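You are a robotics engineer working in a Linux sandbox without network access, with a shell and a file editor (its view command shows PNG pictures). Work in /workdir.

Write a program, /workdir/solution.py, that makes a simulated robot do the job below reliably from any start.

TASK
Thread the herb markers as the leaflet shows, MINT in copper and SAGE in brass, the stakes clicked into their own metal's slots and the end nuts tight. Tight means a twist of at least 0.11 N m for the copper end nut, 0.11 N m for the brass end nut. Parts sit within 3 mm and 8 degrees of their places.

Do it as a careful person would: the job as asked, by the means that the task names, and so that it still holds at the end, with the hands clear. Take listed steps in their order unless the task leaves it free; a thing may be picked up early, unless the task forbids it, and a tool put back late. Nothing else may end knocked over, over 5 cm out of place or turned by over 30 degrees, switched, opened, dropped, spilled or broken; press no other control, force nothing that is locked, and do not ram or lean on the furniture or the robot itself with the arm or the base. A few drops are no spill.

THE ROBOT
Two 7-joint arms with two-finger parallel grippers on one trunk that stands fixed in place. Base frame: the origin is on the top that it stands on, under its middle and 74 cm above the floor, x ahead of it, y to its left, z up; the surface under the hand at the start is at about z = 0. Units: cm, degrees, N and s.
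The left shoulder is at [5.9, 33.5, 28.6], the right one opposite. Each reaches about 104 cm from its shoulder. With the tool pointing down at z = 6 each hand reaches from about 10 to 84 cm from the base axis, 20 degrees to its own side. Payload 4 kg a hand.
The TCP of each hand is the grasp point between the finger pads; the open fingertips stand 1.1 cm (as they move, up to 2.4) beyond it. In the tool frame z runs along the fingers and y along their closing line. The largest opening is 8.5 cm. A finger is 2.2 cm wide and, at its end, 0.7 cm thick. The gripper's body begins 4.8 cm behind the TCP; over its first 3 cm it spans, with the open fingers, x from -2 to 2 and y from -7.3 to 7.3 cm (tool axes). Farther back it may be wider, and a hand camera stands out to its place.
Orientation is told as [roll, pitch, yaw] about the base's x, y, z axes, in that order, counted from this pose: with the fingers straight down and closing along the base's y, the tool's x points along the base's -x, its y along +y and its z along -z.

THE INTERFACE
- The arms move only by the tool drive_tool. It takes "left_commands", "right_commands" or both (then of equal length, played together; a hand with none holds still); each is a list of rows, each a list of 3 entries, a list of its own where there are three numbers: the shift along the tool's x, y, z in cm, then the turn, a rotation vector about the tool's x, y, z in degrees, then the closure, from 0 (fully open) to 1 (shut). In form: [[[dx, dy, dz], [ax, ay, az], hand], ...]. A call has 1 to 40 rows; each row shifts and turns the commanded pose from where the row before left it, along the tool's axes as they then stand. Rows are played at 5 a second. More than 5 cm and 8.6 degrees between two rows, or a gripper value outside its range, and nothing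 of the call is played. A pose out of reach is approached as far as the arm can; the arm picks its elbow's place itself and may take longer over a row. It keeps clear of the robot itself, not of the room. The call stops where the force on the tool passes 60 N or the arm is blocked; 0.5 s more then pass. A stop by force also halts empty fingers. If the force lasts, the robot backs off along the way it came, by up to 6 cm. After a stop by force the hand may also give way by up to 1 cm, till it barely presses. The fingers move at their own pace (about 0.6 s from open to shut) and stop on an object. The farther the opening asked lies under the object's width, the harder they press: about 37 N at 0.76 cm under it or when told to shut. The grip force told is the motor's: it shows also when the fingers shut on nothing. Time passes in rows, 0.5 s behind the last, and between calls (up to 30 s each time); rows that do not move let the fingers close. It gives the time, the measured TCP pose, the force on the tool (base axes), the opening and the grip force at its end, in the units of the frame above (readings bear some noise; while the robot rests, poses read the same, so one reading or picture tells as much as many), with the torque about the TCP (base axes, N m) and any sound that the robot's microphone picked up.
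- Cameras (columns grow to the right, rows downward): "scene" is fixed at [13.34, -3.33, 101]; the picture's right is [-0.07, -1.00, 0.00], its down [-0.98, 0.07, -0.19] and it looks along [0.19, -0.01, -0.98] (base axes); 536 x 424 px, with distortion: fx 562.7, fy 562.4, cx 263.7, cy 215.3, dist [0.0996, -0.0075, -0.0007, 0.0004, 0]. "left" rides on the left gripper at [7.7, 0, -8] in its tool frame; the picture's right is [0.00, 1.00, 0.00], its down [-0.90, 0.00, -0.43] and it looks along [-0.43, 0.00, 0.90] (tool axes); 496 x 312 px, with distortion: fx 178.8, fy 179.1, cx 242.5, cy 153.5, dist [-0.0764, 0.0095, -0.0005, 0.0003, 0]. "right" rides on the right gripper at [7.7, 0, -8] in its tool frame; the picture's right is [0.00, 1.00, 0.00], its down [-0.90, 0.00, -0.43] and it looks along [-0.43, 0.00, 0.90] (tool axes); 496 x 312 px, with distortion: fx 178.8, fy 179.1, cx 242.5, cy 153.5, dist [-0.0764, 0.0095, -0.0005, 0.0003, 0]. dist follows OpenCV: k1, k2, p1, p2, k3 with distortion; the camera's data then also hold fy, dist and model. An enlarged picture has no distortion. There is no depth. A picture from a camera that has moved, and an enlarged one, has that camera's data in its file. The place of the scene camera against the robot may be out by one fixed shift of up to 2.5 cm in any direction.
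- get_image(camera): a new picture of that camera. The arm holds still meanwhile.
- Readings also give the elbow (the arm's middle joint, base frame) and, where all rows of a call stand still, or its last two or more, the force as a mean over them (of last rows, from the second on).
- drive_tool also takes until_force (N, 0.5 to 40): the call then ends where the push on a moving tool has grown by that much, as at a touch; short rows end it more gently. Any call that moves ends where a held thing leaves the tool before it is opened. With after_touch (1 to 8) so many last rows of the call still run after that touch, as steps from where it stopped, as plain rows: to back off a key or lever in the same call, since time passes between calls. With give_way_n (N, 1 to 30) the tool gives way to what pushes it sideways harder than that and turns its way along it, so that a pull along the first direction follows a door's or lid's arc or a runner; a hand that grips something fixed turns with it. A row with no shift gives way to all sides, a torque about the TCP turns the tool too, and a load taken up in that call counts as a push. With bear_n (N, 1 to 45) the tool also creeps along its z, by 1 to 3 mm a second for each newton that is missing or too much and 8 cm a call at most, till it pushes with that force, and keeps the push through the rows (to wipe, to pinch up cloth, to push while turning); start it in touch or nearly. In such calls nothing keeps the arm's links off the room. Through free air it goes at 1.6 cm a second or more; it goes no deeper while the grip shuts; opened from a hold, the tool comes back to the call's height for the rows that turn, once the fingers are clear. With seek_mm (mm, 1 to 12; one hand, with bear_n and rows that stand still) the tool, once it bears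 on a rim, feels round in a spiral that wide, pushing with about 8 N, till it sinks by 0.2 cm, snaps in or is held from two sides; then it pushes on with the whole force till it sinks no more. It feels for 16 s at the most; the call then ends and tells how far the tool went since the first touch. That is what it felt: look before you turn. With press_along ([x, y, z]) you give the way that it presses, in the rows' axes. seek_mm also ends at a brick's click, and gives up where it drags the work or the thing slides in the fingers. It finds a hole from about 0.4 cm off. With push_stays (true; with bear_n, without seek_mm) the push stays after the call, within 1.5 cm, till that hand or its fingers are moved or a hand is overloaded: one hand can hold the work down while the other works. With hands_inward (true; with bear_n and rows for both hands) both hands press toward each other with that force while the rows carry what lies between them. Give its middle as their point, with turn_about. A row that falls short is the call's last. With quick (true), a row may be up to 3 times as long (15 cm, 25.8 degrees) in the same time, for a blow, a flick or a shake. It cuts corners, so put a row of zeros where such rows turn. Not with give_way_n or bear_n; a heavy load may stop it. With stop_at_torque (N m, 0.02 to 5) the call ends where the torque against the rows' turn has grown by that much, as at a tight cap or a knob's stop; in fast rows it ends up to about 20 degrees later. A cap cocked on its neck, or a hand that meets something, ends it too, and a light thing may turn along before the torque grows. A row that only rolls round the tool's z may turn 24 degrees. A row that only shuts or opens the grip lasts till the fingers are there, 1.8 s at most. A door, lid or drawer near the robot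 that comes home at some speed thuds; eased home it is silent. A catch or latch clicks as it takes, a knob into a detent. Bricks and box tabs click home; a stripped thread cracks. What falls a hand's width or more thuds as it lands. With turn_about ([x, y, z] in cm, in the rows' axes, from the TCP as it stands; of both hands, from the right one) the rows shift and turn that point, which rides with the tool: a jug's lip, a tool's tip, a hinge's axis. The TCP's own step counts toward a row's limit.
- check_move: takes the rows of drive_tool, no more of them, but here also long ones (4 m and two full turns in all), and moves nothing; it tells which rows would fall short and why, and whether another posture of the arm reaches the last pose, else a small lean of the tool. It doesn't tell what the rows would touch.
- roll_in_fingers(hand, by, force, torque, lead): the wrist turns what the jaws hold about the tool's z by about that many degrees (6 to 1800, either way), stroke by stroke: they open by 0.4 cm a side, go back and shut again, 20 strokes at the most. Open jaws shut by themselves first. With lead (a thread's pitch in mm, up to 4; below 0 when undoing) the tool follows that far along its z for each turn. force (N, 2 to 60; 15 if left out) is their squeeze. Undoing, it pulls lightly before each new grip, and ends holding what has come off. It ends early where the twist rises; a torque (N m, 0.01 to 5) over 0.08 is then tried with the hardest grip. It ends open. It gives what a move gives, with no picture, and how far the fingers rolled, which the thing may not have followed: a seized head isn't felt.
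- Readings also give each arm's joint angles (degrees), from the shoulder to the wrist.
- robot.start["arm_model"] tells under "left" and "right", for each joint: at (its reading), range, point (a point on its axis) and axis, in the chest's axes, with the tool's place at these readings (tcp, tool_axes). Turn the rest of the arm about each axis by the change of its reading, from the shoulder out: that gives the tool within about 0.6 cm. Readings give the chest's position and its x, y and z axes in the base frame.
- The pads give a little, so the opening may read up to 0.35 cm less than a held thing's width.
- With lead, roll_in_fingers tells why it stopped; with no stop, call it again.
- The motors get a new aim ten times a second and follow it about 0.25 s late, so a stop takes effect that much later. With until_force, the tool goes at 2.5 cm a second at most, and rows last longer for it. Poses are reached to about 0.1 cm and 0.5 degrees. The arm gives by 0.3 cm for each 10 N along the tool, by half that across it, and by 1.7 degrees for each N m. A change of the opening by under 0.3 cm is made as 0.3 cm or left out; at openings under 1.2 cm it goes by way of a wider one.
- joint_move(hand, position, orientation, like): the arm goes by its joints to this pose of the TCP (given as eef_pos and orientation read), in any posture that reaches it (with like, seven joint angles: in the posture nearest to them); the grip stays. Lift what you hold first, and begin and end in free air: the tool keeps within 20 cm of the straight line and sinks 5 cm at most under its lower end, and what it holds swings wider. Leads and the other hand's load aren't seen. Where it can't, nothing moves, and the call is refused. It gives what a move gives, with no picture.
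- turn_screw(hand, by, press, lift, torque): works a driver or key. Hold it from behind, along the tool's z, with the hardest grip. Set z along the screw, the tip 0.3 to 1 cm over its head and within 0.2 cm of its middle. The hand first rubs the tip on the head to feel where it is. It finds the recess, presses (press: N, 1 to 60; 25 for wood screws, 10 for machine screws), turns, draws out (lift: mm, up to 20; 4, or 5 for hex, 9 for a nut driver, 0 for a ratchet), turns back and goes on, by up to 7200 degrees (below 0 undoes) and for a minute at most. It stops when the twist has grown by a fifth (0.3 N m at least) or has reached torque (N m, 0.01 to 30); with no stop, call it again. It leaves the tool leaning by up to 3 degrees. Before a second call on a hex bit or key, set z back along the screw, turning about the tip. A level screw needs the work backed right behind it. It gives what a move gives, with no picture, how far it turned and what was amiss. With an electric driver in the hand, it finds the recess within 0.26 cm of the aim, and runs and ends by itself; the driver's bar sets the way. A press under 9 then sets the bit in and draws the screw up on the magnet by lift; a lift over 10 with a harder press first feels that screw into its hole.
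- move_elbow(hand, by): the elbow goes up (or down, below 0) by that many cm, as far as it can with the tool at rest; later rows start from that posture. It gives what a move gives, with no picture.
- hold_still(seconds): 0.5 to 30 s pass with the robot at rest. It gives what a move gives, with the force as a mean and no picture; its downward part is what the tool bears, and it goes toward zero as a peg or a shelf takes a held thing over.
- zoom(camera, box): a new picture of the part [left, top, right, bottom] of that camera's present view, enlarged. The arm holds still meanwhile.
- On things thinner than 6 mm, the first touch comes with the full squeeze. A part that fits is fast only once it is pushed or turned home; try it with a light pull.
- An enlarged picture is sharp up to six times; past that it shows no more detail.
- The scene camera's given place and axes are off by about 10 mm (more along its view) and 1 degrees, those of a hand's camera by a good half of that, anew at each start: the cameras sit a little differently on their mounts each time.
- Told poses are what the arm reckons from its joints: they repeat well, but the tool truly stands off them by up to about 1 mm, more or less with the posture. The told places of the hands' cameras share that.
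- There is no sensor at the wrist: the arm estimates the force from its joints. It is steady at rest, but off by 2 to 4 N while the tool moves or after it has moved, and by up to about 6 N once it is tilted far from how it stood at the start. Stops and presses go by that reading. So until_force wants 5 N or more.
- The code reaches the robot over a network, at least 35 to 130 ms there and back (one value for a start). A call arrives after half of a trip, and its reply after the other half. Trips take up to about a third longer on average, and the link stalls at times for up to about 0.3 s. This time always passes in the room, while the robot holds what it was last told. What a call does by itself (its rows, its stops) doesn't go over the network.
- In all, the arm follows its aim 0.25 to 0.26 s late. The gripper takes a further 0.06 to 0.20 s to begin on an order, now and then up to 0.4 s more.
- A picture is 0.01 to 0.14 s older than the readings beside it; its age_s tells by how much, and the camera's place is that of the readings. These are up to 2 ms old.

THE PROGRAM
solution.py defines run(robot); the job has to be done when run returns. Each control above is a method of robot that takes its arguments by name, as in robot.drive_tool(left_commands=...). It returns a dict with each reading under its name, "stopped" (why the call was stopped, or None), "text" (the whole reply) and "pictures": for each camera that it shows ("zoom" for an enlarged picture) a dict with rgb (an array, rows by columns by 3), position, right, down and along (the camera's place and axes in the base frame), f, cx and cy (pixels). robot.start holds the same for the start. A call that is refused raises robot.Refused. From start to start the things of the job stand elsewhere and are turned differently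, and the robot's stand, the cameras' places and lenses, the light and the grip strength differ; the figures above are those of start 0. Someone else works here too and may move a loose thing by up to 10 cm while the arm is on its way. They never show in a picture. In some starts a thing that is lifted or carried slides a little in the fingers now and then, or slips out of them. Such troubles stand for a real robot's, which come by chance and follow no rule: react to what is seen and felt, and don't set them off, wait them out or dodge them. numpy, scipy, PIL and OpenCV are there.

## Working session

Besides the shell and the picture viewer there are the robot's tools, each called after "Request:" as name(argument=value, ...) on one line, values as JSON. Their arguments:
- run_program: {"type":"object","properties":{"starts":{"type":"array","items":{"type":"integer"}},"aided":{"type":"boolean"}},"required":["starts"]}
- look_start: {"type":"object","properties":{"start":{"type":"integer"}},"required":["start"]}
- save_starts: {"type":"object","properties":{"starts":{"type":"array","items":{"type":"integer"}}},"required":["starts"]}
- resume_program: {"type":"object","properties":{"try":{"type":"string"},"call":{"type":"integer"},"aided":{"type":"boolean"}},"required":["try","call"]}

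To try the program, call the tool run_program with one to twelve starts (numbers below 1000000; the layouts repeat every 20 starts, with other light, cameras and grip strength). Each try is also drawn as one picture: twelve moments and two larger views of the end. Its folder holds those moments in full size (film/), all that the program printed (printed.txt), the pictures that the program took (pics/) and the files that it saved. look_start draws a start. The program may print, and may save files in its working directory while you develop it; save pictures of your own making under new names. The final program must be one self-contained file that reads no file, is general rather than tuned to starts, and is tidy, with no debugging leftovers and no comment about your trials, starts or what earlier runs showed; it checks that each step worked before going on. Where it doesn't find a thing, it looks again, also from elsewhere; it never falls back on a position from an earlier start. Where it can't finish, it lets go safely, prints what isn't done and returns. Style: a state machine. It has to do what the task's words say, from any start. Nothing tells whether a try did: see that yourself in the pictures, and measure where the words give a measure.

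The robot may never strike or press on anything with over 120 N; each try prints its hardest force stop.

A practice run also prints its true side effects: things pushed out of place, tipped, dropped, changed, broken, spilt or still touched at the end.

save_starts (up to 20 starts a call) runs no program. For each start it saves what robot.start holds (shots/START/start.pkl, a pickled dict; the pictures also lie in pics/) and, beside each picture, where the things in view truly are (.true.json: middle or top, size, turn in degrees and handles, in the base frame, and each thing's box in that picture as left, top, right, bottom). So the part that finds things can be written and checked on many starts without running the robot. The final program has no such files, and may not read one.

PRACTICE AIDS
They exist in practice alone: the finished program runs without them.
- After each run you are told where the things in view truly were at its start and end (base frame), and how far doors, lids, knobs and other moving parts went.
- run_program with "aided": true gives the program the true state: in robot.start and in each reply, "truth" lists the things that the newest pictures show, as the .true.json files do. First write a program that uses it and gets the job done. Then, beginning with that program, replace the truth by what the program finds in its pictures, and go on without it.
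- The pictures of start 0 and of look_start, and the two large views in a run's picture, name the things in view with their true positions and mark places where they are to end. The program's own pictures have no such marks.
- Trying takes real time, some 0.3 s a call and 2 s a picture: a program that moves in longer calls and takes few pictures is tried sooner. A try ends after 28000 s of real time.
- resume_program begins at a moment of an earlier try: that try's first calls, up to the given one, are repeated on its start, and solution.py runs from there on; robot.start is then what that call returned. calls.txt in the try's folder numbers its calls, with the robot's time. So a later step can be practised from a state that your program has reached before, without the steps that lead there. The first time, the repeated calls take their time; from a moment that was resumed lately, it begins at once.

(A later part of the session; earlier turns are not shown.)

Request:
run_program(starts=[19,18,12,5,10,3], aided=true)

```text
start 19: the program ran to its end; ended at 1206 s after 555 calls; force stops 0; side effects: none; picture: runs/051_start19/film.png
truly, at the start (base frame, cm): threading jig middle [28.4, -12.0, 3.7], turned 6.0 degrees; round glass bead middle [26.8, -43.8, 1.4], turned 140.0 degrees; teal letter bead middle [37.2, 7.5, 0.9], turned -62.0 degrees; pink letter bead middle [22.9, 4.7, 1.7], turned -157.0 degrees; yellow letter bead middle [19.0, 1.1, 0.9], turned 65.0 degrees; red letter bead middle [25.5, 18.8, 1.7], turned -16.0 degrees; round glass bead middle [16.0, -31.8, 0.6], turned -115.0 degrees; blue letter bead middle [35.3, 1.4, 1.3], turned 48.0 degrees; green letter bead middle [27.7, 13.3, 1.7], turned -164.0 degrees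; orange letter bead middle [38.2, 13.0, 0.9], turned 152.0 degrees; purple letter bead middle [26.5, 25.8, 0.9], turned 89.0 degrees; copper marker stake middle [28.0, -28.5, 2.8], turned -90.0 degrees; copper end nut middle [38.4, -45.9, 0.9], turned -107.0 degrees; brass marker stake middle [28.0, -34.0, 2.8], turned -90.0 degrees; brass end nut middle [17.0, -43.7, 1.7], turned -6.0 degrees; leaflet middle [52.3, -2.4, 13.3], turned -94.0 degrees
truly, at the end (base frame, cm): threading jig middle [28.3, -12.1, 3.7], turned 6.0 degrees; round glass bead middle [23.9, -12.6, 9.2], turned -122.0 degrees; teal letter bead middle [23.9, -12.6, 10.7], turned 49.0 degrees; pink letter bead middle [23.9, -12.6, 12.5], turned -29.0 degrees; yellow letter bead middle [23.8, -12.6, 14.3], turned -108.0 degrees; red letter bead middle [23.8, -12.6, 16.1], turned 136.0 degrees; round glass bead middle [16.0, -31.8, 0.6], turned -115.0 degrees; blue letter bead middle [35.3, 1.4, 1.3], turned 48.0 degrees; green letter bead middle [27.7, 13.3, 1.7], turned -164.0 degrees; orange letter bead middle [38.2, 13.0, 0.9], turned 152.0 degrees; purple letter bead middle [26.5, 25.8, 0.9], turned 89.0 degrees; copper marker stake middle [23.9, -12.6, 9.5], turned 6.0 degrees; copper end nut middle [23.9, -12.6, 17.9], turned -40.0 degrees; brass marker stake middle [28.0, -34.0, 2.8], turned -90.0 degrees; brass end nut middle [17.0, -43.7, 1.7], turned -6.0 degrees; purple cloth middle [41.8, 38.3, 1.6], its own corners [[38.3, 49.5, 0.1], [32.9, 36.1, 1.3], [39.1, 22.6, 2.2], [52.8, 40.7, 0.1]], 37% lying open
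PLAN copper {1: (25, 4), 2: (-7, 6), 3: (-7, 6)}
Not done: T bead square to the jig
Not done: N bead square to the jig
Not done: I bead square to the jig
Not done: M bead square to the jig

start 18: the program ran to its end; ended at 675 s after 351 calls; force stops 0; side effects: marker end2 is still touched; picture: runs/051_start18/film.png
truly, at the start (base frame, cm): threading jig middle [27.0, 5.0, 3.7], turned 168.0 degrees; round glass bead middle [21.3, -12.6, 0.9], turned 89.0 degrees; teal letter bead middle [32.3, 18.8, 1.7], turned 90.0 degrees; pink letter bead middle [31.7, 31.7, 1.7], turned -119.0 degrees; yellow letter bead middle [42.1, 25.8, 0.9], turned 19.0 degrees; red letter bead middle [24.4, 21.6, 1.7], turned 31.0 degrees; round glass bead middle [22.7, -27.4, 1.4], turned 91.0 degrees; blue letter bead middle [27.3, 38.8, 1.7], turned -57.0 degrees; green letter bead middle [40.6, 22.0, 1.7], turned 86.0 degrees; orange letter bead middle [24.6, 16.2, 0.9], turned 167.0 degrees; purple letter bead middle [40.8, 31.5, 1.7], turned 85.0 degrees; copper marker stake middle [33.8, -13.8, 2.8], turned -97.0 degrees; copper end nut middle [32.1, -27.7, 1.7], turned -143.0 degrees; brass marker stake middle [33.1, -19.3, 2.8], turned -97.0 degrees; brass end nut middle [38.3, -24.5, 1.7], turned 3.0 degrees; leaflet middle [57.8, 2.9, 13.3], turned -92.0 degrees
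truly, at the end (base frame, cm): threading jig middle [27.0, 5.0, 3.7], turned 168.0 degrees; round glass bead middle [22.7, 5.9, 9.2], turned 134.0 degrees; teal letter bead middle [32.3, 18.8, 1.7], turned 90.0 degrees; pink letter bead middle [31.7, 31.7, 1.7], turned -119.0 degrees; yellow letter bead middle [42.1, 25.8, 0.9], turned 19.0 degrees; red letter bead middle [24.4, 21.6, 1.7], turned 31.0 degrees; round glass bead middle [22.7, -27.4, 1.4], turned 91.0 degrees; blue letter bead middle [22.7, 5.9, 10.7], turned 169.0 degrees; green letter bead middle [22.7, 5.9, 12.5], turned 79.0 degrees; orange letter bead middle [22.7, 5.9, 14.3], turned 150.0 degrees; purple letter bead middle [22.7, 5.9, 16.1], turned 0.0 degrees; copper marker stake middle [33.8, -13.8, 2.8], turned -97.0 degrees; copper end nut middle [32.1, -27.7, 1.7], turned -143.0 degrees; brass marker stake middle [22.6, 5.9, 9.5], turned -13.0 degrees; brass end nut middle [60.8, -19.7, 5.7], turned -163.0 degrees; leaflet middle [57.8, 3.3, 13.3], turned -92.0 degrees
(45, 2), 3: (-20, 5), 4: (9, 6)}
PICK_PART: the right hand did not get to its goal: out of reach
RECOVER: the right hand did not get to its goal: out of reach
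RECOVER: the right hand did not get to its goal: out of reach
RECOVER: the right hand did not get to its goal: stopped in row 2 (right hand): the arm was blocked (hand on something outside); the commanded pose is now the measured one
RECOVER: the right hand did not get to its goal: stopped in row 1 (right hand): the arm was blocked (hand on something outside); the commanded pose is now the measured one
RECOVER: the right hand did not get to its goal: stopped in row 1 (right hand): the arm was blocked (hand on something outside); the commanded pose is now the measured one
RECOVER: the right hand did not get to its goal: stopped in row 1 (right hand): the arm was blocked (hand on something outside); the commanded pose is now the measured one
RECOVER: the right hand did not get to its goal: stopped in row 1 (right hand): the arm was blocked (hand on something outside); the commanded pose is now the measured one
RECOVER: the right hand did not get to its goal: stopped in row 1 (right hand): the arm was blocked (hand on something outside); the commanded pose is now the measured one
RECOVER: the right hand did not get to its goal: stopped in row 1 (right hand): the arm was blocked (hand on something outside); the commanded pose is now the measured one
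RECOVER: the right hand did not get to its goal: stopped in row 1 (right hand): the arm was blocked (hand on something outside); the commanded pose is now the measured one
RECOVER: the right hand did not get to its goal: stopped in row 1 (right hand): the arm was blocked (hand on something outside); the commanded pose is now the measured one
RECOVER: the right hand did not get to its goal: stopped in row 1 (right hand): the arm was blocked (hand on something outside); the commanded pose is now the measured one
RECOVER: the right hand did not get to its goal: stopped in row 1 (right hand): the arm was blocked (hand on something outside); the commanded pose is now the measured one
RECOVER: the right hand did not get to its goal: stopped in row 1 (right hand): the arm was blocked (hand on something outside); the commanded pose is now the measured one
RECOVER: the right hand did not get to its goal: stopped in row 1 (right hand): the arm was blocked (hand on something outside); the commanded pose is now the measured one
Not done: brass end nut on the brass stake

start 12: the program ran to its end; ended at 1158 s after 603 calls; force stops 0; side effects: none; picture: runs/051_start12/film.png
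truly, at the start (base frame, cm): threading jig middle [31.1, 8.4, 3.7], turned 1.0 degrees; round glass bead middle [37.2, -31.2, 0.6], turned 62.0 degrees; teal letter bead middle [36.7, 31.7, 1.7], turned -177.0 degrees; pink letter bead middle [26.6, 15.8, 0.9], turned -178.0 degrees; yellow letter bead middle [42.2, 20.2, 0.9], turned -156.0 degrees; red letter bead middle [22.0, 30.6, 1.4], turned -59.0 degrees; round glass bead middle [23.1, -25.7, 1.4], turned -91.0 degrees; blue letter bead middle [31.6, 35.7, 1.7], turned -165.0 degrees; green letter bead middle [24.0, 24.7, 1.7], turned 126.0 degrees; orange letter bead middle [41.9, 29.8, 1.3], turned -54.0 degrees; purple letter bead middle [21.8, 17.5, 0.9], turned -10.0 degrees; copper marker stake middle [33.0, -13.5, 2.8], turned -90.0 degrees; copper end nut middle [30.0, -31.3, 0.9], turned 55.0 degrees; brass marker stake middle [33.0, -19.0, 2.8], turned -90.0 degrees; brass end nut middle [43.2, -23.9, 1.7], turned 166.0 degrees; leaflet middle [55.3, 14.1, 13.3], turned -90.0 degrees
truly, at the end (base frame, cm): threading jig middle [31.2, 8.4, 3.7], turned 1.0 degrees; round glass bead middle [37.2, -31.2, 0.6], turned 62.0 degrees; teal letter bead middle [36.6, 31.8, 1.7], turned -177.0 degrees; pink letter bead middle [26.6, 15.8, 0.9], turned -178.0 degrees; yellow letter bead middle [42.2, 20.2, 0.9], turned -156.0 degrees; red letter bead middle [22.0, 30.6, 1.4], turned -60.0 degrees; round glass bead middle [35.7, 8.4, 9.2], turned -149.0 degrees; blue letter bead middle [35.7, 8.5, 10.7], turned 179.0 degrees; green letter bead middle [35.7, 8.5, 12.5], turned 125.0 degrees; orange letter bead middle [35.6, 8.5, 14.3], turned 66.0 degrees; purple letter bead middle [35.6, 8.5,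 16.1], turned 0.0 degrees; copper marker stake middle [33.0, -13.5, 2.8], turned -90.0 degrees; copper end nut middle [30.0, -31.3, 0.9], turned 55.0 degrees; brass marker stake middle [35.7, 8.4, 9.5], turned 1.0 degrees; brass end nut middle [35.7, 8.4, 17.9], turned 16.0 degrees; teal t-shirt middle [38.0, -43.7, 3.2], its own corners (two of the hem, then the upper outer ends) [[38.5, -51.6, 0.1], [37.6, -44.4, 0.1], [47.8, -38.7, 0.1], [30.3, -49.2, 0.1]], the middle of its top edge [40.2, -35.3, 0.5], 20% lying open
PLAN brass {2: (35, 3), 3: (12, 6)}
Not done: G bead square to the jig
Not done: A bead square to the jig

start 5: the program ran to its end; ended at 1333 s after 613 calls; force stops 0; side effects: none; picture: runs/051_start5/film.png
truly, at the start (base frame, cm): threading jig middle [25.1, -1.9, 3.7], turned -52.0 degrees; round glass bead middle [18.4, -27.7, 1.4], turned -69.0 degrees; teal letter bead middle [28.6, 32.6, 1.7], turned 36.0 degrees; pink letter bead middle [23.7, 34.0, 1.7], turned 62.0 degrees; yellow letter bead middle [24.4, 14.7, 1.7], turned -157.0 degrees; red letter bead middle [38.1, 16.5, 0.9], turned -71.0 degrees; round glass bead middle [15.6, -15.9, 0.9], turned 90.0 degrees; blue letter bead middle [17.5, 11.2, 0.9], turned -144.0 degrees; green letter bead middle [16.4, 19.5, 0.9], turned -62.0 degrees; orange letter bead middle [20.9, 23.7, 1.7], turned 125.0 degrees; purple letter bead middle [19.4, 14.9, 1.7], turned -108.0 degrees; copper marker stake middle [28.0, -18.5, 2.8], turned -90.0 degrees; copper end nut middle [29.1, -36.6, 0.8], turned -177.0 degrees; brass marker stake middle [28.0, -24.0, 2.8], turned -90.0 degrees; brass end nut middle [22.0, -33.4, 1.7], turned 75.0 degrees; leaflet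 middle [51.9, 1.6, 13.3], turned -91.0 degrees
truly, at the end (base frame, cm): threading jig middle [25.1, -1.8, 3.7], turned -52.0 degrees; round glass bead middle [18.4, -27.7, 1.4], turned -69.0 degrees; teal letter bead middle [22.3, 1.7, 10.7], turned -74.0 degrees; pink letter bead middle [22.4, 1.7, 12.5], turned -117.0 degrees; yellow letter bead middle [22.4, 1.8, 14.3], turned -126.0 degrees; red letter bead middle [22.4, 1.8, 16.1], turned -114.0 degrees; round glass bead middle [22.3, 1.7, 9.2], turned -173.0 degrees; blue letter bead middle [17.5, 11.2, 0.9], turned -144.0 degrees; green letter bead middle [16.4, 19.5, 0.9], turned -62.0 degrees; orange letter bead middle [20.9, 23.7, 1.7], turned 125.0 degrees; purple letter bead middle [19.4, 14.9, 1.7], turned -108.0 degrees; copper marker stake middle [22.4, 1.7, 9.5], turned -50.0 degrees; copper end nut middle [22.4, 1.7, 17.9], turned -142.0 degrees; brass marker stake middle [28.0, -24.0, 2.8], turned -90.0 degrees; brass end nut middle [22.0, -33.4, 1.7], turned 75.0 degrees; teal t-shirt middle [32.9, -48.7, 3.1], its own corners (two of the hem, then the upper outer ends) [[33.4, -56.6, 0.1], [32.6, -49.4, 0.1], [42.8, -43.8, 0.1], [25.3, -54.2, 0.1]], the middle of its top edge [35.2, -40.3, 0.5], 20% lying open
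PLAN copper {1: (25, 4), 2: (-7, 6), 3: (-7, 6)}
Not done: N bead square to the jig
Not done: I bead square to the jig
Not done: M bead square to the jig

start 10: the program ran to its end; ended at 1038 s after 473 calls; force stops 0; side effects: none; picture: runs/051_start10/film.png
truly, at the start (base frame, cm): threading jig middle [29.6, -1.0, 3.7], turned -173.0 degrees; round glass bead middle [33.2, -40.9, 1.4], turned -5.0 degrees; teal letter bead middle [40.2, 23.4, 1.7], turned -27.0 degrees; pink letter bead middle [42.1, 15.4, 1.3], turned -51.0 degrees; yellow letter bead middle [28.2, 27.8, 1.7], turned 160.0 degrees; red letter bead middle [26.2, 9.9, 1.7], turned 128.0 degrees; round glass bead middle [34.1, -19.3, 0.6], turned -139.0 degrees; blue letter bead middle [24.6, 22.3, 1.7], turned 169.0 degrees; green letter bead middle [24.1, 27.0, 1.7], turned 86.0 degrees; orange letter bead middle [20.9, 17.4, 0.9], turned 88.0 degrees; purple letter bead middle [21.5, 13.4, 0.9], turned -2.0 degrees; copper marker stake middle [31.7, -25.4, 2.8], turned -85.0 degrees; copper end nut middle [45.3, -24.2, 0.9], turned 16.0 degrees; brass marker stake middle [32.1, -30.9, 2.8], turned -85.0 degrees; brass end nut middle [26.7, -22.6, 1.7], turned 83.0 degrees; leaflet middle [54.8, 5.5, 13.3], turned -92.0 degrees
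truly, at the end (base frame, cm): threading jig middle [29.6, -1.0, 3.7], turned -173.0 degrees; round glass bead middle [25.1, -1.6, 9.2], turned 128.0 degrees; teal letter bead middle [40.2, 23.4, 1.7], turned -27.0 degrees; pink letter bead middle [42.1, 15.4, 1.3], turned -51.0 degrees; yellow letter bead middle [28.2, 27.8, 1.7], turned 160.0 degrees; red letter bead middle [26.2, 9.9, 1.7], turned 128.0 degrees; round glass bead middle [34.1, -19.3, 0.6], turned -139.0 degrees; blue letter bead middle [25.2, -1.6, 10.7], turned 99.0 degrees; green letter bead middle [25.0, -1.6, 12.5], turned 99.0 degrees; orange letter bead middle [25.1, -1.6, 14.3], turned -8.0 degrees; purple letter bead middle [25.1, -1.6, 16.1], turned -9.0 degrees; copper marker stake middle [31.7, -25.4, 2.8], turned -85.0 degrees; copper end nut middle [45.3, -24.2, 0.9], turned 16.0 degrees; brass marker stake middle [25.1, -1.5, 9.5], turned 4.0 degrees; brass end nut middle [25.1, -1.5, 17.9], turned -18.0 degrees; purple cloth middle [46.7, 43.4, 1.6], its own corners [[43.3, 54.6, 0.1], [37.9, 41.1, 1.3], [44.1, 27.6, 2.2], [57.8, 45.7, 0.1]], 37% lying open
PLAN brass {1: (45, 2), 3: (-20, 5), 4: (9, 6)}
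Not done: A bead square to the jig
Not done: S bead square to the jig

start 3: the program ran to its end; ended at 1207 s after 575 calls; force stops 0; side effects: none; picture: runs/051_start3/film.png
truly, at the start (base frame, cm): threading jig middle [30.3, 0.3, 3.7], turned 54.0 degrees; round glass bead middle [42.3, -36.2, 0.6], turned 81.0 degrees; teal letter bead middle [39.4, 25.6, 1.7], turned -124.0 degrees; pink letter bead middle [20.9, 28.4, 0.9], turned -100.0 degrees; yellow letter bead middle [33.9, 30.0, 1.7], turned -174.0 degrees; red letter bead middle [25.4, 19.5, 1.7], turned -17.0 degrees; round glass bead middle [26.0, -36.4, 0.6], turned -95.0 degrees; blue letter bead middle [26.5, 15.2, 1.7], turned 168.0 degrees; green letter bead middle [35.1, 36.7, 0.9], turned 177.0 degrees; orange letter bead middle [25.3, 36.1, 0.9], turned 155.0 degrees; purple letter bead middle [32.5, 21.2, 1.7], turned -51.0 degrees; copper marker stake middle [33.0, -18.5, 2.8], turned -90.0 degrees; copper end nut middle [24.0, -29.9, 1.7], turned -153.0 degrees; brass marker stake middle [33.0, -24.0, 2.8], turned -90.0 degrees; brass end nut middle [24.3, -13.6, 0.9], turned -146.0 degrees; white letter bead middle [37.4, 20.9, 1.7], turned -87.0 degrees
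truly, at the end (base frame, cm): threading jig middle [30.2, 0.3, 3.7], turned 54.0 degrees; round glass bead middle [27.5, -3.4, 9.2], turned 94.0 degrees; teal letter bead middle [27.5, -3.4, 10.7], turned -168.0 degrees; pink letter bead middle [27.5, -3.4, 12.5], turned 12.0 degrees; yellow letter bead middle [27.5, -3.4, 14.3], turned 102.0 degrees; red letter bead middle [27.6, -3.4, 16.1], turned -121.0 degrees; round glass bead middle [26.0, -36.4, 0.6], turned -95.0 degrees; blue letter bead middle [26.5, 15.2, 1.7], turned 168.0 degrees; green letter bead middle [35.1, 36.7, 0.9], turned 177.0 degrees; orange letter bead middle [25.3, 36.1, 0.9], turned 155.0 degrees; purple letter bead middle [32.5, 21.2, 1.7], turned -51.0 degrees; copper marker stake middle [27.6, -3.3, 9.5], turned 54.0 degrees; copper end nut middle [27.6, -3.3, 17.9], turned -1.0 degrees; brass marker stake middle [33.0, -24.0, 2.8], turned -90.0 degrees; brass end nut middle [24.3, -13.6, 0.9], turned -146.0 degrees; teal t-shirt middle [38.0, -48.7, 3.2], its own corners (two of the hem, then the upper outer ends) [[38.5, -56.6, 0.1], [37.6, -49.4, 0.1], [47.8, -43.7, 0.1], [30.3, -54.2, 0.1]], the middle of its top edge [40.2, -40.3, 0.5], 20% lying open
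PLAN copper {1: (-40, 3), 4: (-8, 6), 2: (15, 5)}
Not done: T bead square to the jig
Not done: N bead square to the jig
Not done: I bead square to the jig
```

```bash
cd /workdir; for s in 19 12 5 10 3; do echo "--- $s"; grep -n "PLAN\|spin\|TWIST\|SETBACK\|== SQUARE\|== TIGHT" runs/051_start$s/trace.txt | cut -d: -f2- | cut -c1-40 | tr '\n' ';' | sed 's/  */ /g; s/spin //g; s/ BLIND/b/g' | cut -c1-1800; echo; done; grep -n -A26 "== SQUARE" runs/051_start12/trace.txt | cut -c1-200 | sed -n 1,60p
```

```text
--- 19
PLAN copper {1: (25, 4), 2: (-7, 6), 3: ; T 25.2b; T 26.2b; N -7.1b; T 25.1b; N -7.4b; I -6.3b; T 25.2 ; N -6.1b; I -6.6b; M -0.7 ; TWIST N bead 24.5;== SQUARE after #218 t=447 : M bead on t; T 25.0 ; N 25.2b; I 23.6b; M 23.6 ; TWIST M bead -24.3;== SQUARE after #232 t=463 : M bead on t; T 25.0 ; N 26.0b; I 24.6b; M -0.5 ; TWIST N bead 24.3;== SQUARE after #246 t=478 : M bead on t; T 24.0 ; N 25.1b; I 23.1b; M 24.3 ; TWIST M bead -25.0;== SQUARE after #260 t=493 : M bead on t; T 24.9 ; N 25.8b; I 24.8b; M -0.2 ; TWIST N bead 24.2;== SQUARE after #274 t=507 : M bead on t; T 23.3 ; N 24.5b; I 23.0b; M 22.3 ; TWIST M bead -23.0;== SQUARE after #288 t=524 : M bead on t; T 23.2 ; N 25.3b; I 24.2b; M -0.0 ; PLANT copper end nut at [ 51.32 -23.38; T 24.1 ; N 25.8b; I 25.7b; M 4.7 ; TWIST M bead -4.7;== SQUARE after #416 t=848 : copper end ; T 23.8 ; N 25.9b; I 25.1b; M -0.2 ;== TIGHTEN after #431 t=865 : copper end; T 24.3 ; N 26.4 ; I 26.4 ; M 1.0 ; TWIST M bead 25.4;== SQUARE after #482 t=1111 : copper end; T 44.5 ; N -39.6 ; I -35.2 ; M 26.2 ; TWIST M bead 28.7;== SQUARE after #495 t=1128 : copper end; T -21.1 ; N -13.4 ; I -11.9 ; M -34.8 ; TWIST M bead 23.0;== SQUARE after #507 t=1141 : copper end; T -1.4 ; N 7.7 ; I 14.1 ; M -11.8 ; TWIST M bead 25.9;== SQUARE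 after #519 t=1156 : copper end; T 20.9 ; N 31.2 ; I 40.0 ; M 14.0 ; TWIST M bead 26.0;== SQUARE after #531 t=1168 : copper end; T 42.9 ; N -34.8 ; I -24.5 ; M 40.7 ;== TIGHTEN after #543 t=1182 : copper en; T 42.7 ; N -35.7 ; I -25.5 ; M 38.5 ;

--- 12
PLAN brass {2: (35, 3), 3: (12, 6)}; E -0.3 ; E -0.2 ; G 35.2b; E -1.0 ; G 34.5 ; A 11.5b; TWIST A bead 33.8;== SQUARE after #186 t=377 : A bead on t; E -0.6 ; G 33.8 ; A 33.6b; TWIST A bead 33.1;== SQUARE after #200 t=392 : A bead on t; E -0.7 ; G 33.8 ; A -22.5b; TWIST A bead 33.1;== SQUARE after #214 t=409 : A bead on t; E -0.2 ; G 33.5 ; A 32.7b; TWIST A bead 32.8;== SQUARE after #228 t=426 : A bead on t; E -0.3 ; G 33.4 ; A -24.1b; TWIST A bead 32.7;== SQUARE after #242 t=444 : A bead on t; E -0.2 ; G 33.7 ; A 33.4b; TWIST A bead 33.0;== SQUARE after #256 t=461 : A bead on t; E -0.1 ; G 33.6 ; A -23.1b; E -0.4 ; G 34.0 ; A -20.9b; S 0.7 ; TWIST A bead 33.3;== SQUARE after #298 t=515 : S bead on t; E -0.3 ; G 34.4 ; A 33.0b; S 31.9 ; TWIST S bead -32.6;== SQUARE after #312 t=530 : S bead on t; E -0.4 ; G 35.3 ; A 33.9b; S -0.8 ; TWIST A bead 34.6;== SQUARE after #326 t=545 : S bead on t; E -2.1 ; G 33.0 ; A -23.7b; S 32.6 ; TWIST S bead -33.3;== SQUARE after #340 t=561 : S bead on t; E -1.9 ; G 33.2 ; A -21.3b; S -0.5 ; TWIST A bead 32.5;== SQUARE after #354 t=575 : S bead on t; E -1.5 ; G 33.7 ; A 32.5b; S 31.1 ; TWIST S bead -31.8;== SQUARE after #368 t=591 : S bead on t; E -1.8 ; G 34.5 ; A 33.0b; S -0.6 ; PLANT brass end nut at [56.27 -7. 0; E -1.1 ; G 34.4 ; A 33.5b; S -1.6 ; TWIST A bead 33.7;== SQUARE after #466 t=815 : brass end n; E -2.3 ; G 34.0 ; A -24.0b; S 31.5 ; TWIST S bead -32.2;== SQUARE after #481 t=833 : brass end n; E -1.6 ; G 33.7 ; A -23.8b; S -0.8 ; TWIST A bead 33.0;== SQUARE after #495 t=848 :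 brass end n; E -2.0 ; G 34.0 ; A 32.1b; S 31.8 ; TWIST S bead -32.5;== SQUARE after #509 t=863 : brass end n; E -1.8 ; G 33.7 ; A 32.1b; S -0.5 ; TWIST A bead 33.0;== SQUARE after #523 t=878 : brass end n; E -2.1 ; G 31.2 ; A -24.7b; S 31.8 ; TWIST S b

--- 5
PLAN copper {1: (25, 4), 2: (-7, 6), 3: ; T 25.6b; T 25.0b; N -8.9b; T 24.8b; N -8.6b; I -7.0b; T 26.5 ; N -7.4b; I -6.7b; M -0.5 ; TWIST N bead 25.8;== SQUARE after #300 t=603 : M bead on t; T 26.8 ; N 25.8b; I 24.7b; M 24.1 ; TWIST M bead -24.8;== SQUARE after #314 t=620 : M bead on t; T 27.5 ; N 27.0b; I 26.0b; M -0.3 ; TWIST N bead 26.8;== SQUARE after #328 t=635 : M bead on t; T 26.9 ; N -38.3b; I -38.9b; M 26.0 ; TWIST M bead -26.7;== SQUARE after #342 t=652 : M bead on t; T 27.4 ; N -38.2b; I -38.9b; M -1.0 ; TWIST N bead 26.7;== SQUARE after #356 t=667 : M bead on t; T 26.2 ; N -11.6b; I -11.9b; M 26.9 ; TWIST M bead -27.6;== SQUARE after #370 t=683 : M bead on t; T 27.5 ; N -11.1b; I -10.9b; M -1.0 ; PLANT copper end nut at [ 49.22 -19.75; T 26.7 ; N -11.7b; I -12.8b; M -1.0 ;== TIGHTEN after #477 t=970 : copper end; T 26.3 ; N -12.3 ; I -14.2 ; M -2.1 ; TWIST M bead -12.0;== SQUARE after #529 t=1224 : copper end; T 17.6 ; N -22.5 ; I -25.1 ; M -14.3 ; TWIST M bead -10.8;== SQUARE after #541 t=1239 : copper end; T 8.9 ; N -32.6 ; I -35.3 ; M -25.1 ; TWIST M bead -10.1;== SQUARE after #553 t=1251 : copper end; T -1.3 ; N -41.6 ; I -44.4 ; M -34.9 ; TWIST M bead -9.5;== SQUARE after #565 t=1264 : copper end; T -8.3 ; N 39.6 ; I 36.4 ; M -44.6 ; TWIST M bead -9.1;== SQUARE after #577 t=1277 : copper end; T -15.8 ; N 30.9 ; I 28.3 ; M 36.3 ; TWIST M bead -8.0;== SQUARE after #589 t=1290 : copper end; T -22.1 ; N 24.6 ; I 17.1 ; M 27.6 ;== TIGHTEN after #601 t=1303 : copper en; T None ; N 24.1 ; I 16.4 ; M 27.7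 ;

--- 10
PLAN brass {1: (45, 2), 3: (-20, 5), 4: ; E 44.0b; E 43.0 ; G -0.3 ; TWIST G bead 42.6;== SQUARE after #159 t=341 : G bead on t; E 44.1 ; G 41.5 ; TWIST E bead -44.1;== SQUARE after #173 t=358 : G bead on t; E 0.3 ; G -0.3 ; E 1.3 ; G -0.4 ; A -20.6b; E 0.1 ; G -0.1 ; A -19.9b; S 9.2b; PLANT brass end nut at [ 55.09 -15.6 ; E 0.1 ; G 0.1 ; A -19.7 ; S 9.3b; TWIST S bead -20.4;== SQUARE after #337 t=694 : brass end n; E 0.8 ; G -3.7 ; A -20.9 ; S -20.1b; TWIST S bead -21.6;== SQUARE after #351 t=711 : brass end n; E 0.6 ; G -3.5 ; A -20.5 ; S -21.0b; TWIST S bead -21.2;== SQUARE after #365 t=726 : brass end n; E 1.1 ; G 0.9 ; A -18.7 ; S -21.9b; TWIST S bead -19.4;== SQUARE after #379 t=740 : brass end n; E 2.4 ; G -1.9 ; A -15.2 ; S -20.1b; TWIST S bead -15.9;== SQUARE after #393 t=754 : brass end n; E 2.2 ; G -1.1 ; A -14.7 ; S -17.4b; TWIST S bead -15.4;== SQUARE after #407 t=768 : brass end n; E 2.5 ; G -1.2 ; A -14.4 ; S -16.1b;== TIGHTEN after #421 t=783 : brass end ; E 2.6 ; G 2.1 ; A -13.8 ; S -15.0 ;

--- 3
PLAN copper {1: (-40, 3), 4: (-8, 6), 2:; T -40.8b; T Noneb; N 14.7b; T None ; N 13.2b; I -0.1 ; T -40.3 ; N 15.0b; I -0.3 ; M -7.9b; TWIST N bead -41.0;== SQUARE after #240 t=458 : M bead on t; T -42.0 ; N -42.4b; I -41.9 ; M -41.7b; TWIST M bead -42.6;== SQUARE after #254 t=475 : M bead on t; T -42.3 ; N -42.5b; I -41.6 ; M 6.6b; TWIST M bead -42.3;== SQUARE after #268 t=491 : M bead on t; T -40.9 ; N -41.9b; I -42.4 ; M -43.1b; TWIST M bead -43.1;== SQUARE after #282 t=506 : M bead on t; T -41.3 ; N -42.3b; I -42.0 ; M 4.7b; TWIST M bead -42.7;== SQUARE after #296 t=522 : M bead on t; T -42.6 ; N -42.3b; I -41.8 ; M -42.4b; TWIST M bead -42.5;== SQUARE after #310 t=538 : M bead on t; T -42.4 ; N -42.4b; I -41.9 ; M 5.3b; PLANT copper end nut at [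 54. -20.5 ; T -41.7 ; N -41.6 ; I -41.5 ; M 4.8b; TWIST M bead -42.2;== SQUARE after #437 t=852 : copper end ; T -41.4 ; N -41.6 ; I -41.6 ; M -42.2b; TWIST M bead -42.3;== SQUARE after #451 t=867 : copper end ; T -41.5 ; N -41.9 ; I -42.1 ; M 5.2b; TWIST M bead -42.8;== SQUARE after #465 t=883 : copper end ; T -41.6 ; N -41.7 ; I -41.8 ; M -42.9b; TWIST M bead -42.5;== SQUARE after #479 t=898 : copper end ; T -41.8 ; N -41.8 ; I -41.7 ; M 4.9b; TWIST M bead -42.4;== SQUARE after #493 t=914 : copper end ; T -41.4 ; N -41.6 ; I -41.9 ; M -43.1b; TWIST M bead -42.6;== SQUARE after #507 t=930 : copper end ; T -41.6 ; N -42.3 ; I -41.4 ; M 4.8b;== TIGHTEN after #521 t=945 : copper end; T -41.9 ; N -41.7 ; I -41.0 ; M 6.2 ;

302:== SQUARE after #186 t=377 : A bead on the brass stake
303-  #187 t=379 drive_tool left  -> [29.35  6.79 23.85] z[ 0.07  0.02 -1.  ] yaw 15 gap 3.4 F[1.  0.7 0.5] 
304-  #188 t=380 joint_move left  -> [35.67  8.44 24.28] z[-0. -0. -1.] yaw 3 gap 3.4 F[-0.6  0.6  0.4] 
305-  #189 zoom left
306-    track_jig: moved 0.06422813501948275 share 0.90 [31.19  8.36  7.4 ] z[ 0. -0.  1.] head -179.0
307-  #190 t=384 drive_tool left {'until_force': 6.0} -> [35.69  8.5  16.16] z[-0.  0. -1.] yaw 3 gap 3.4 F[-0.7  0.4  1.7] 
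308-  #191 t=385 drive_tool left  -> [35.69  8.48 16.14] z[-0. -0. -1.] yaw 3 gap 1.8 F[-1.2  0.6  2. ] 
309-  #192 t=386 drive_tool left  -> [35.71  8.45 16.35] z[-0. -0. -1.] yaw 3 gap 1.8 F[-0.7 -0.2 -0.1] 
310-  #193 t=388 drive_tool left  -> [35.7   8.46 16.32] z[-0. -0. -1.] yaw 37 gap 1.8 F[ 0.7 -0.4  1.6] 
311-  #194 t=388 drive_tool left  -> [35.68  8.49 16.16] z[-0. -0. -1.] yaw 37 gap 1.8 F[ 0.4 -0.6  2.4] 
312-  #195 t=390 drive_tool left  -> [35.68  8.49 16.16] z[-0. -0. -1.] yaw 37 gap 3.0 F[ 0.4 -0.4  2.1] 
313-  #196 t=391 drive_tool left  -> [35.66  8.52 24.3 ] z[-0. -0. -1.] yaw 37 gap 3.0 F[ 0.  -0.9 -0.5] 
314-== CHECK after #196 t=391 : A bead on the brass stake
315-  #197 t=392 drive_tool left  -> [30.78  4.89 24.21] z[-0.  0. -1.] yaw 37 gap 3.0 F[0.7 0.4 0.3] 
316-  #198 zoom left
317-    track_jig: moved 0.06930588059929872 share 0.90 [31.15  8.4   7.4 ] z[ 0. -0.  1.] head -178.9
318-  #199 zoom left
319-    on_axis: share 0.81 letter 0.95 off [ 0.01 -0.04  0.08 -0.16  0.18 35.15] [truth orange letter bead err [-0.07  0.03  0.08] yaw -53.0]
320-  #200 zoom left
321-    spin E -0.6 
322-    spin G 33.8 
323-    spin A 33.6 BLIND
324-    TWIST A bead 33.1
325:== SQUARE after #200 t=392 : A bead on the brass stake
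326-  #201 t=394 drive_tool left  -> [30.83  4.89 24.22] z[-0. -0. -1.] yaw 37 gap 3.4 F[1.3 0.4 0.3] 
327-  #202 t=397 joint_move left  -> [35.68  8.5  24.3 ] z[-0. -0. -1.] yaw 3 gap 3.4 F[-2.4 -1.1  0.1] 
328-  #203 zoom left
329-    track_jig: moved 0.036757358932846144 share 0.90 [31.18  8.4   7.4 ] z[ 0. -0.  1.] head -179.0
330-  #204 t=401 drive_tool left {'until_force': 6.0} -> [35.65  8.49 16.15] z[-0. -0. -1.] yaw 3 gap 3.4 F[-0.5  1.1  0.7] 
331-  #205 t=402 drive_tool left  -> [35.65  8.49 16.13] z[ 0.  0. -1.] yaw 3 gap 2.48 F[-0.3  1.8  0.7] 
332-  #206 t=403 drive_tool left  -> [35.68  8.5  16.38] z[ 0.  0. -1.] yaw 3 gap 2.48 F[-1.6  1.1  1. ] 
333-  #207 t=405 drive_tool left  -> [35.68  8.49 16.38] z[-0. -0. -1.] yaw 36 gap 2.48 F[ 1.3  0.8 -0.2] 
334-  #208 t=406 drive_tool left  -> [35.67  8.49 16.17] z[-0. -0. -1.] yaw 36 gap 2.48 F[ 0.2 -0.4  0.8] 
335-  #209 t=407 drive_tool left  -> [35.67  8.48 16.16] z[-0. -0. -1.] yaw 36 gap 3.04 F[ 0.2 -0.4  0.8] 
336-  #210 t=408 drive_tool left  -> [35.71  8.49 24.3 ] z[-0. -0. -1.] yaw 36 gap 3.04 F[-0.1  0.8 -1.6] 
337-== CHECK after #210 t=408 : A bead on the brass stake
338-  #211 t=409 drive_tool left  -> [30.76  4.97 24.25] z[-0.  0. -1.] yaw 36 gap 3.04 F[1.2 1.9 0. ] 
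339-  #212 zoom left
340-    track_jig: moved 0.02964975094284431 share 0.89 [31.16  8.41  7.4 ] z[ 0. -0.  1.] head -179.0
341-  #213 zoom left
342-    on_axis: share 0.79 letter 0.89 off [  0.    -0.04   0.12  -0.05  -0.24 -20.3 ] [truth orange letter bead err [-0.05  0.03  0.12] yaw -20.0]
343-  #214 zoom left
344-    spin E -0.7 
345-    spin G 33.8 
346-    spin A -22.5 BLIND
347-    TWIST A bead 33.1
348:== SQUARE after #214 t=409 : A bead on the brass stake
349-  #215 t=411 drive_tool left  -> [30.8   4.98 24.22] z[-0. -0. -1.] yaw 36 gap 3.44 F[1.2 1.9 0.1] 
350-  #216 t=414 joint_move left  -> [35.67  8.51 24.27] z[-0. -0. -1.] yaw 3 gap 3.44 F[-0.8 -0.6  0.9] 
351-  #217 zoom left
352-    track_jig: moved 0.035272050405195085 share 0.90 [31.18  8.38  7.4 ] z[ 0. -0.  1.] head -178.9
353-  #218 t=418 drive_tool left {'until_force': 6.0} -> [35.68  8.48 16.12] z[-0. -0. -1.] yaw 3 gap 3.44 F[-1.4  0.3  1. ] 
354-  #219 t=419 drive_tool left  -> [35.69  8.48 16.13] z[-0. -0. -1.] yaw 3 gap 1.8 F[-1.5  1.4  0.5] 
355-  #220 t=420 drive_tool left  -> [35.69  8.49 16.32] z[-0. -0. -1.] yaw 3 gap 1.8 F[0.7 0.3 0.3] 
356-  #221 t=422 drive_tool left  -> [35.65  8.51 16.3 ] z[-0. -0. -1.] yaw 36 gap 1.8 F[ 0.2 -0.1  0.3] 
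357-  #222 t=423 drive_tool left  -> [35.66  8.51 16.12] z[-0. -0. -1.] yaw 36 gap 1.8 F[-0.1  1.1  1.6] 
358-  #223 t=424 drive_tool left  -> [35.65  8.51 16.12] z[-0. -0. -1.] yaw 36 gap 3.04 F[-0.2  0.9  0.6] 
359-  #224 t=425 drive_tool left  -> [35.68  8.48 24.28] z[-0. -0. -1.] yaw 36 gap 3.04 F[ 0.4  0.3 -0.4] 
360-== CHECK after #224 t=425 : A bead on the brass stake
361-  #225 t=426 drive_tool left  -> [30.75  4.98 24.28] z[ 0.  0. -1.] yaw 36 gap 3.04 F[ 0.1  1.2 -0.5] 
```

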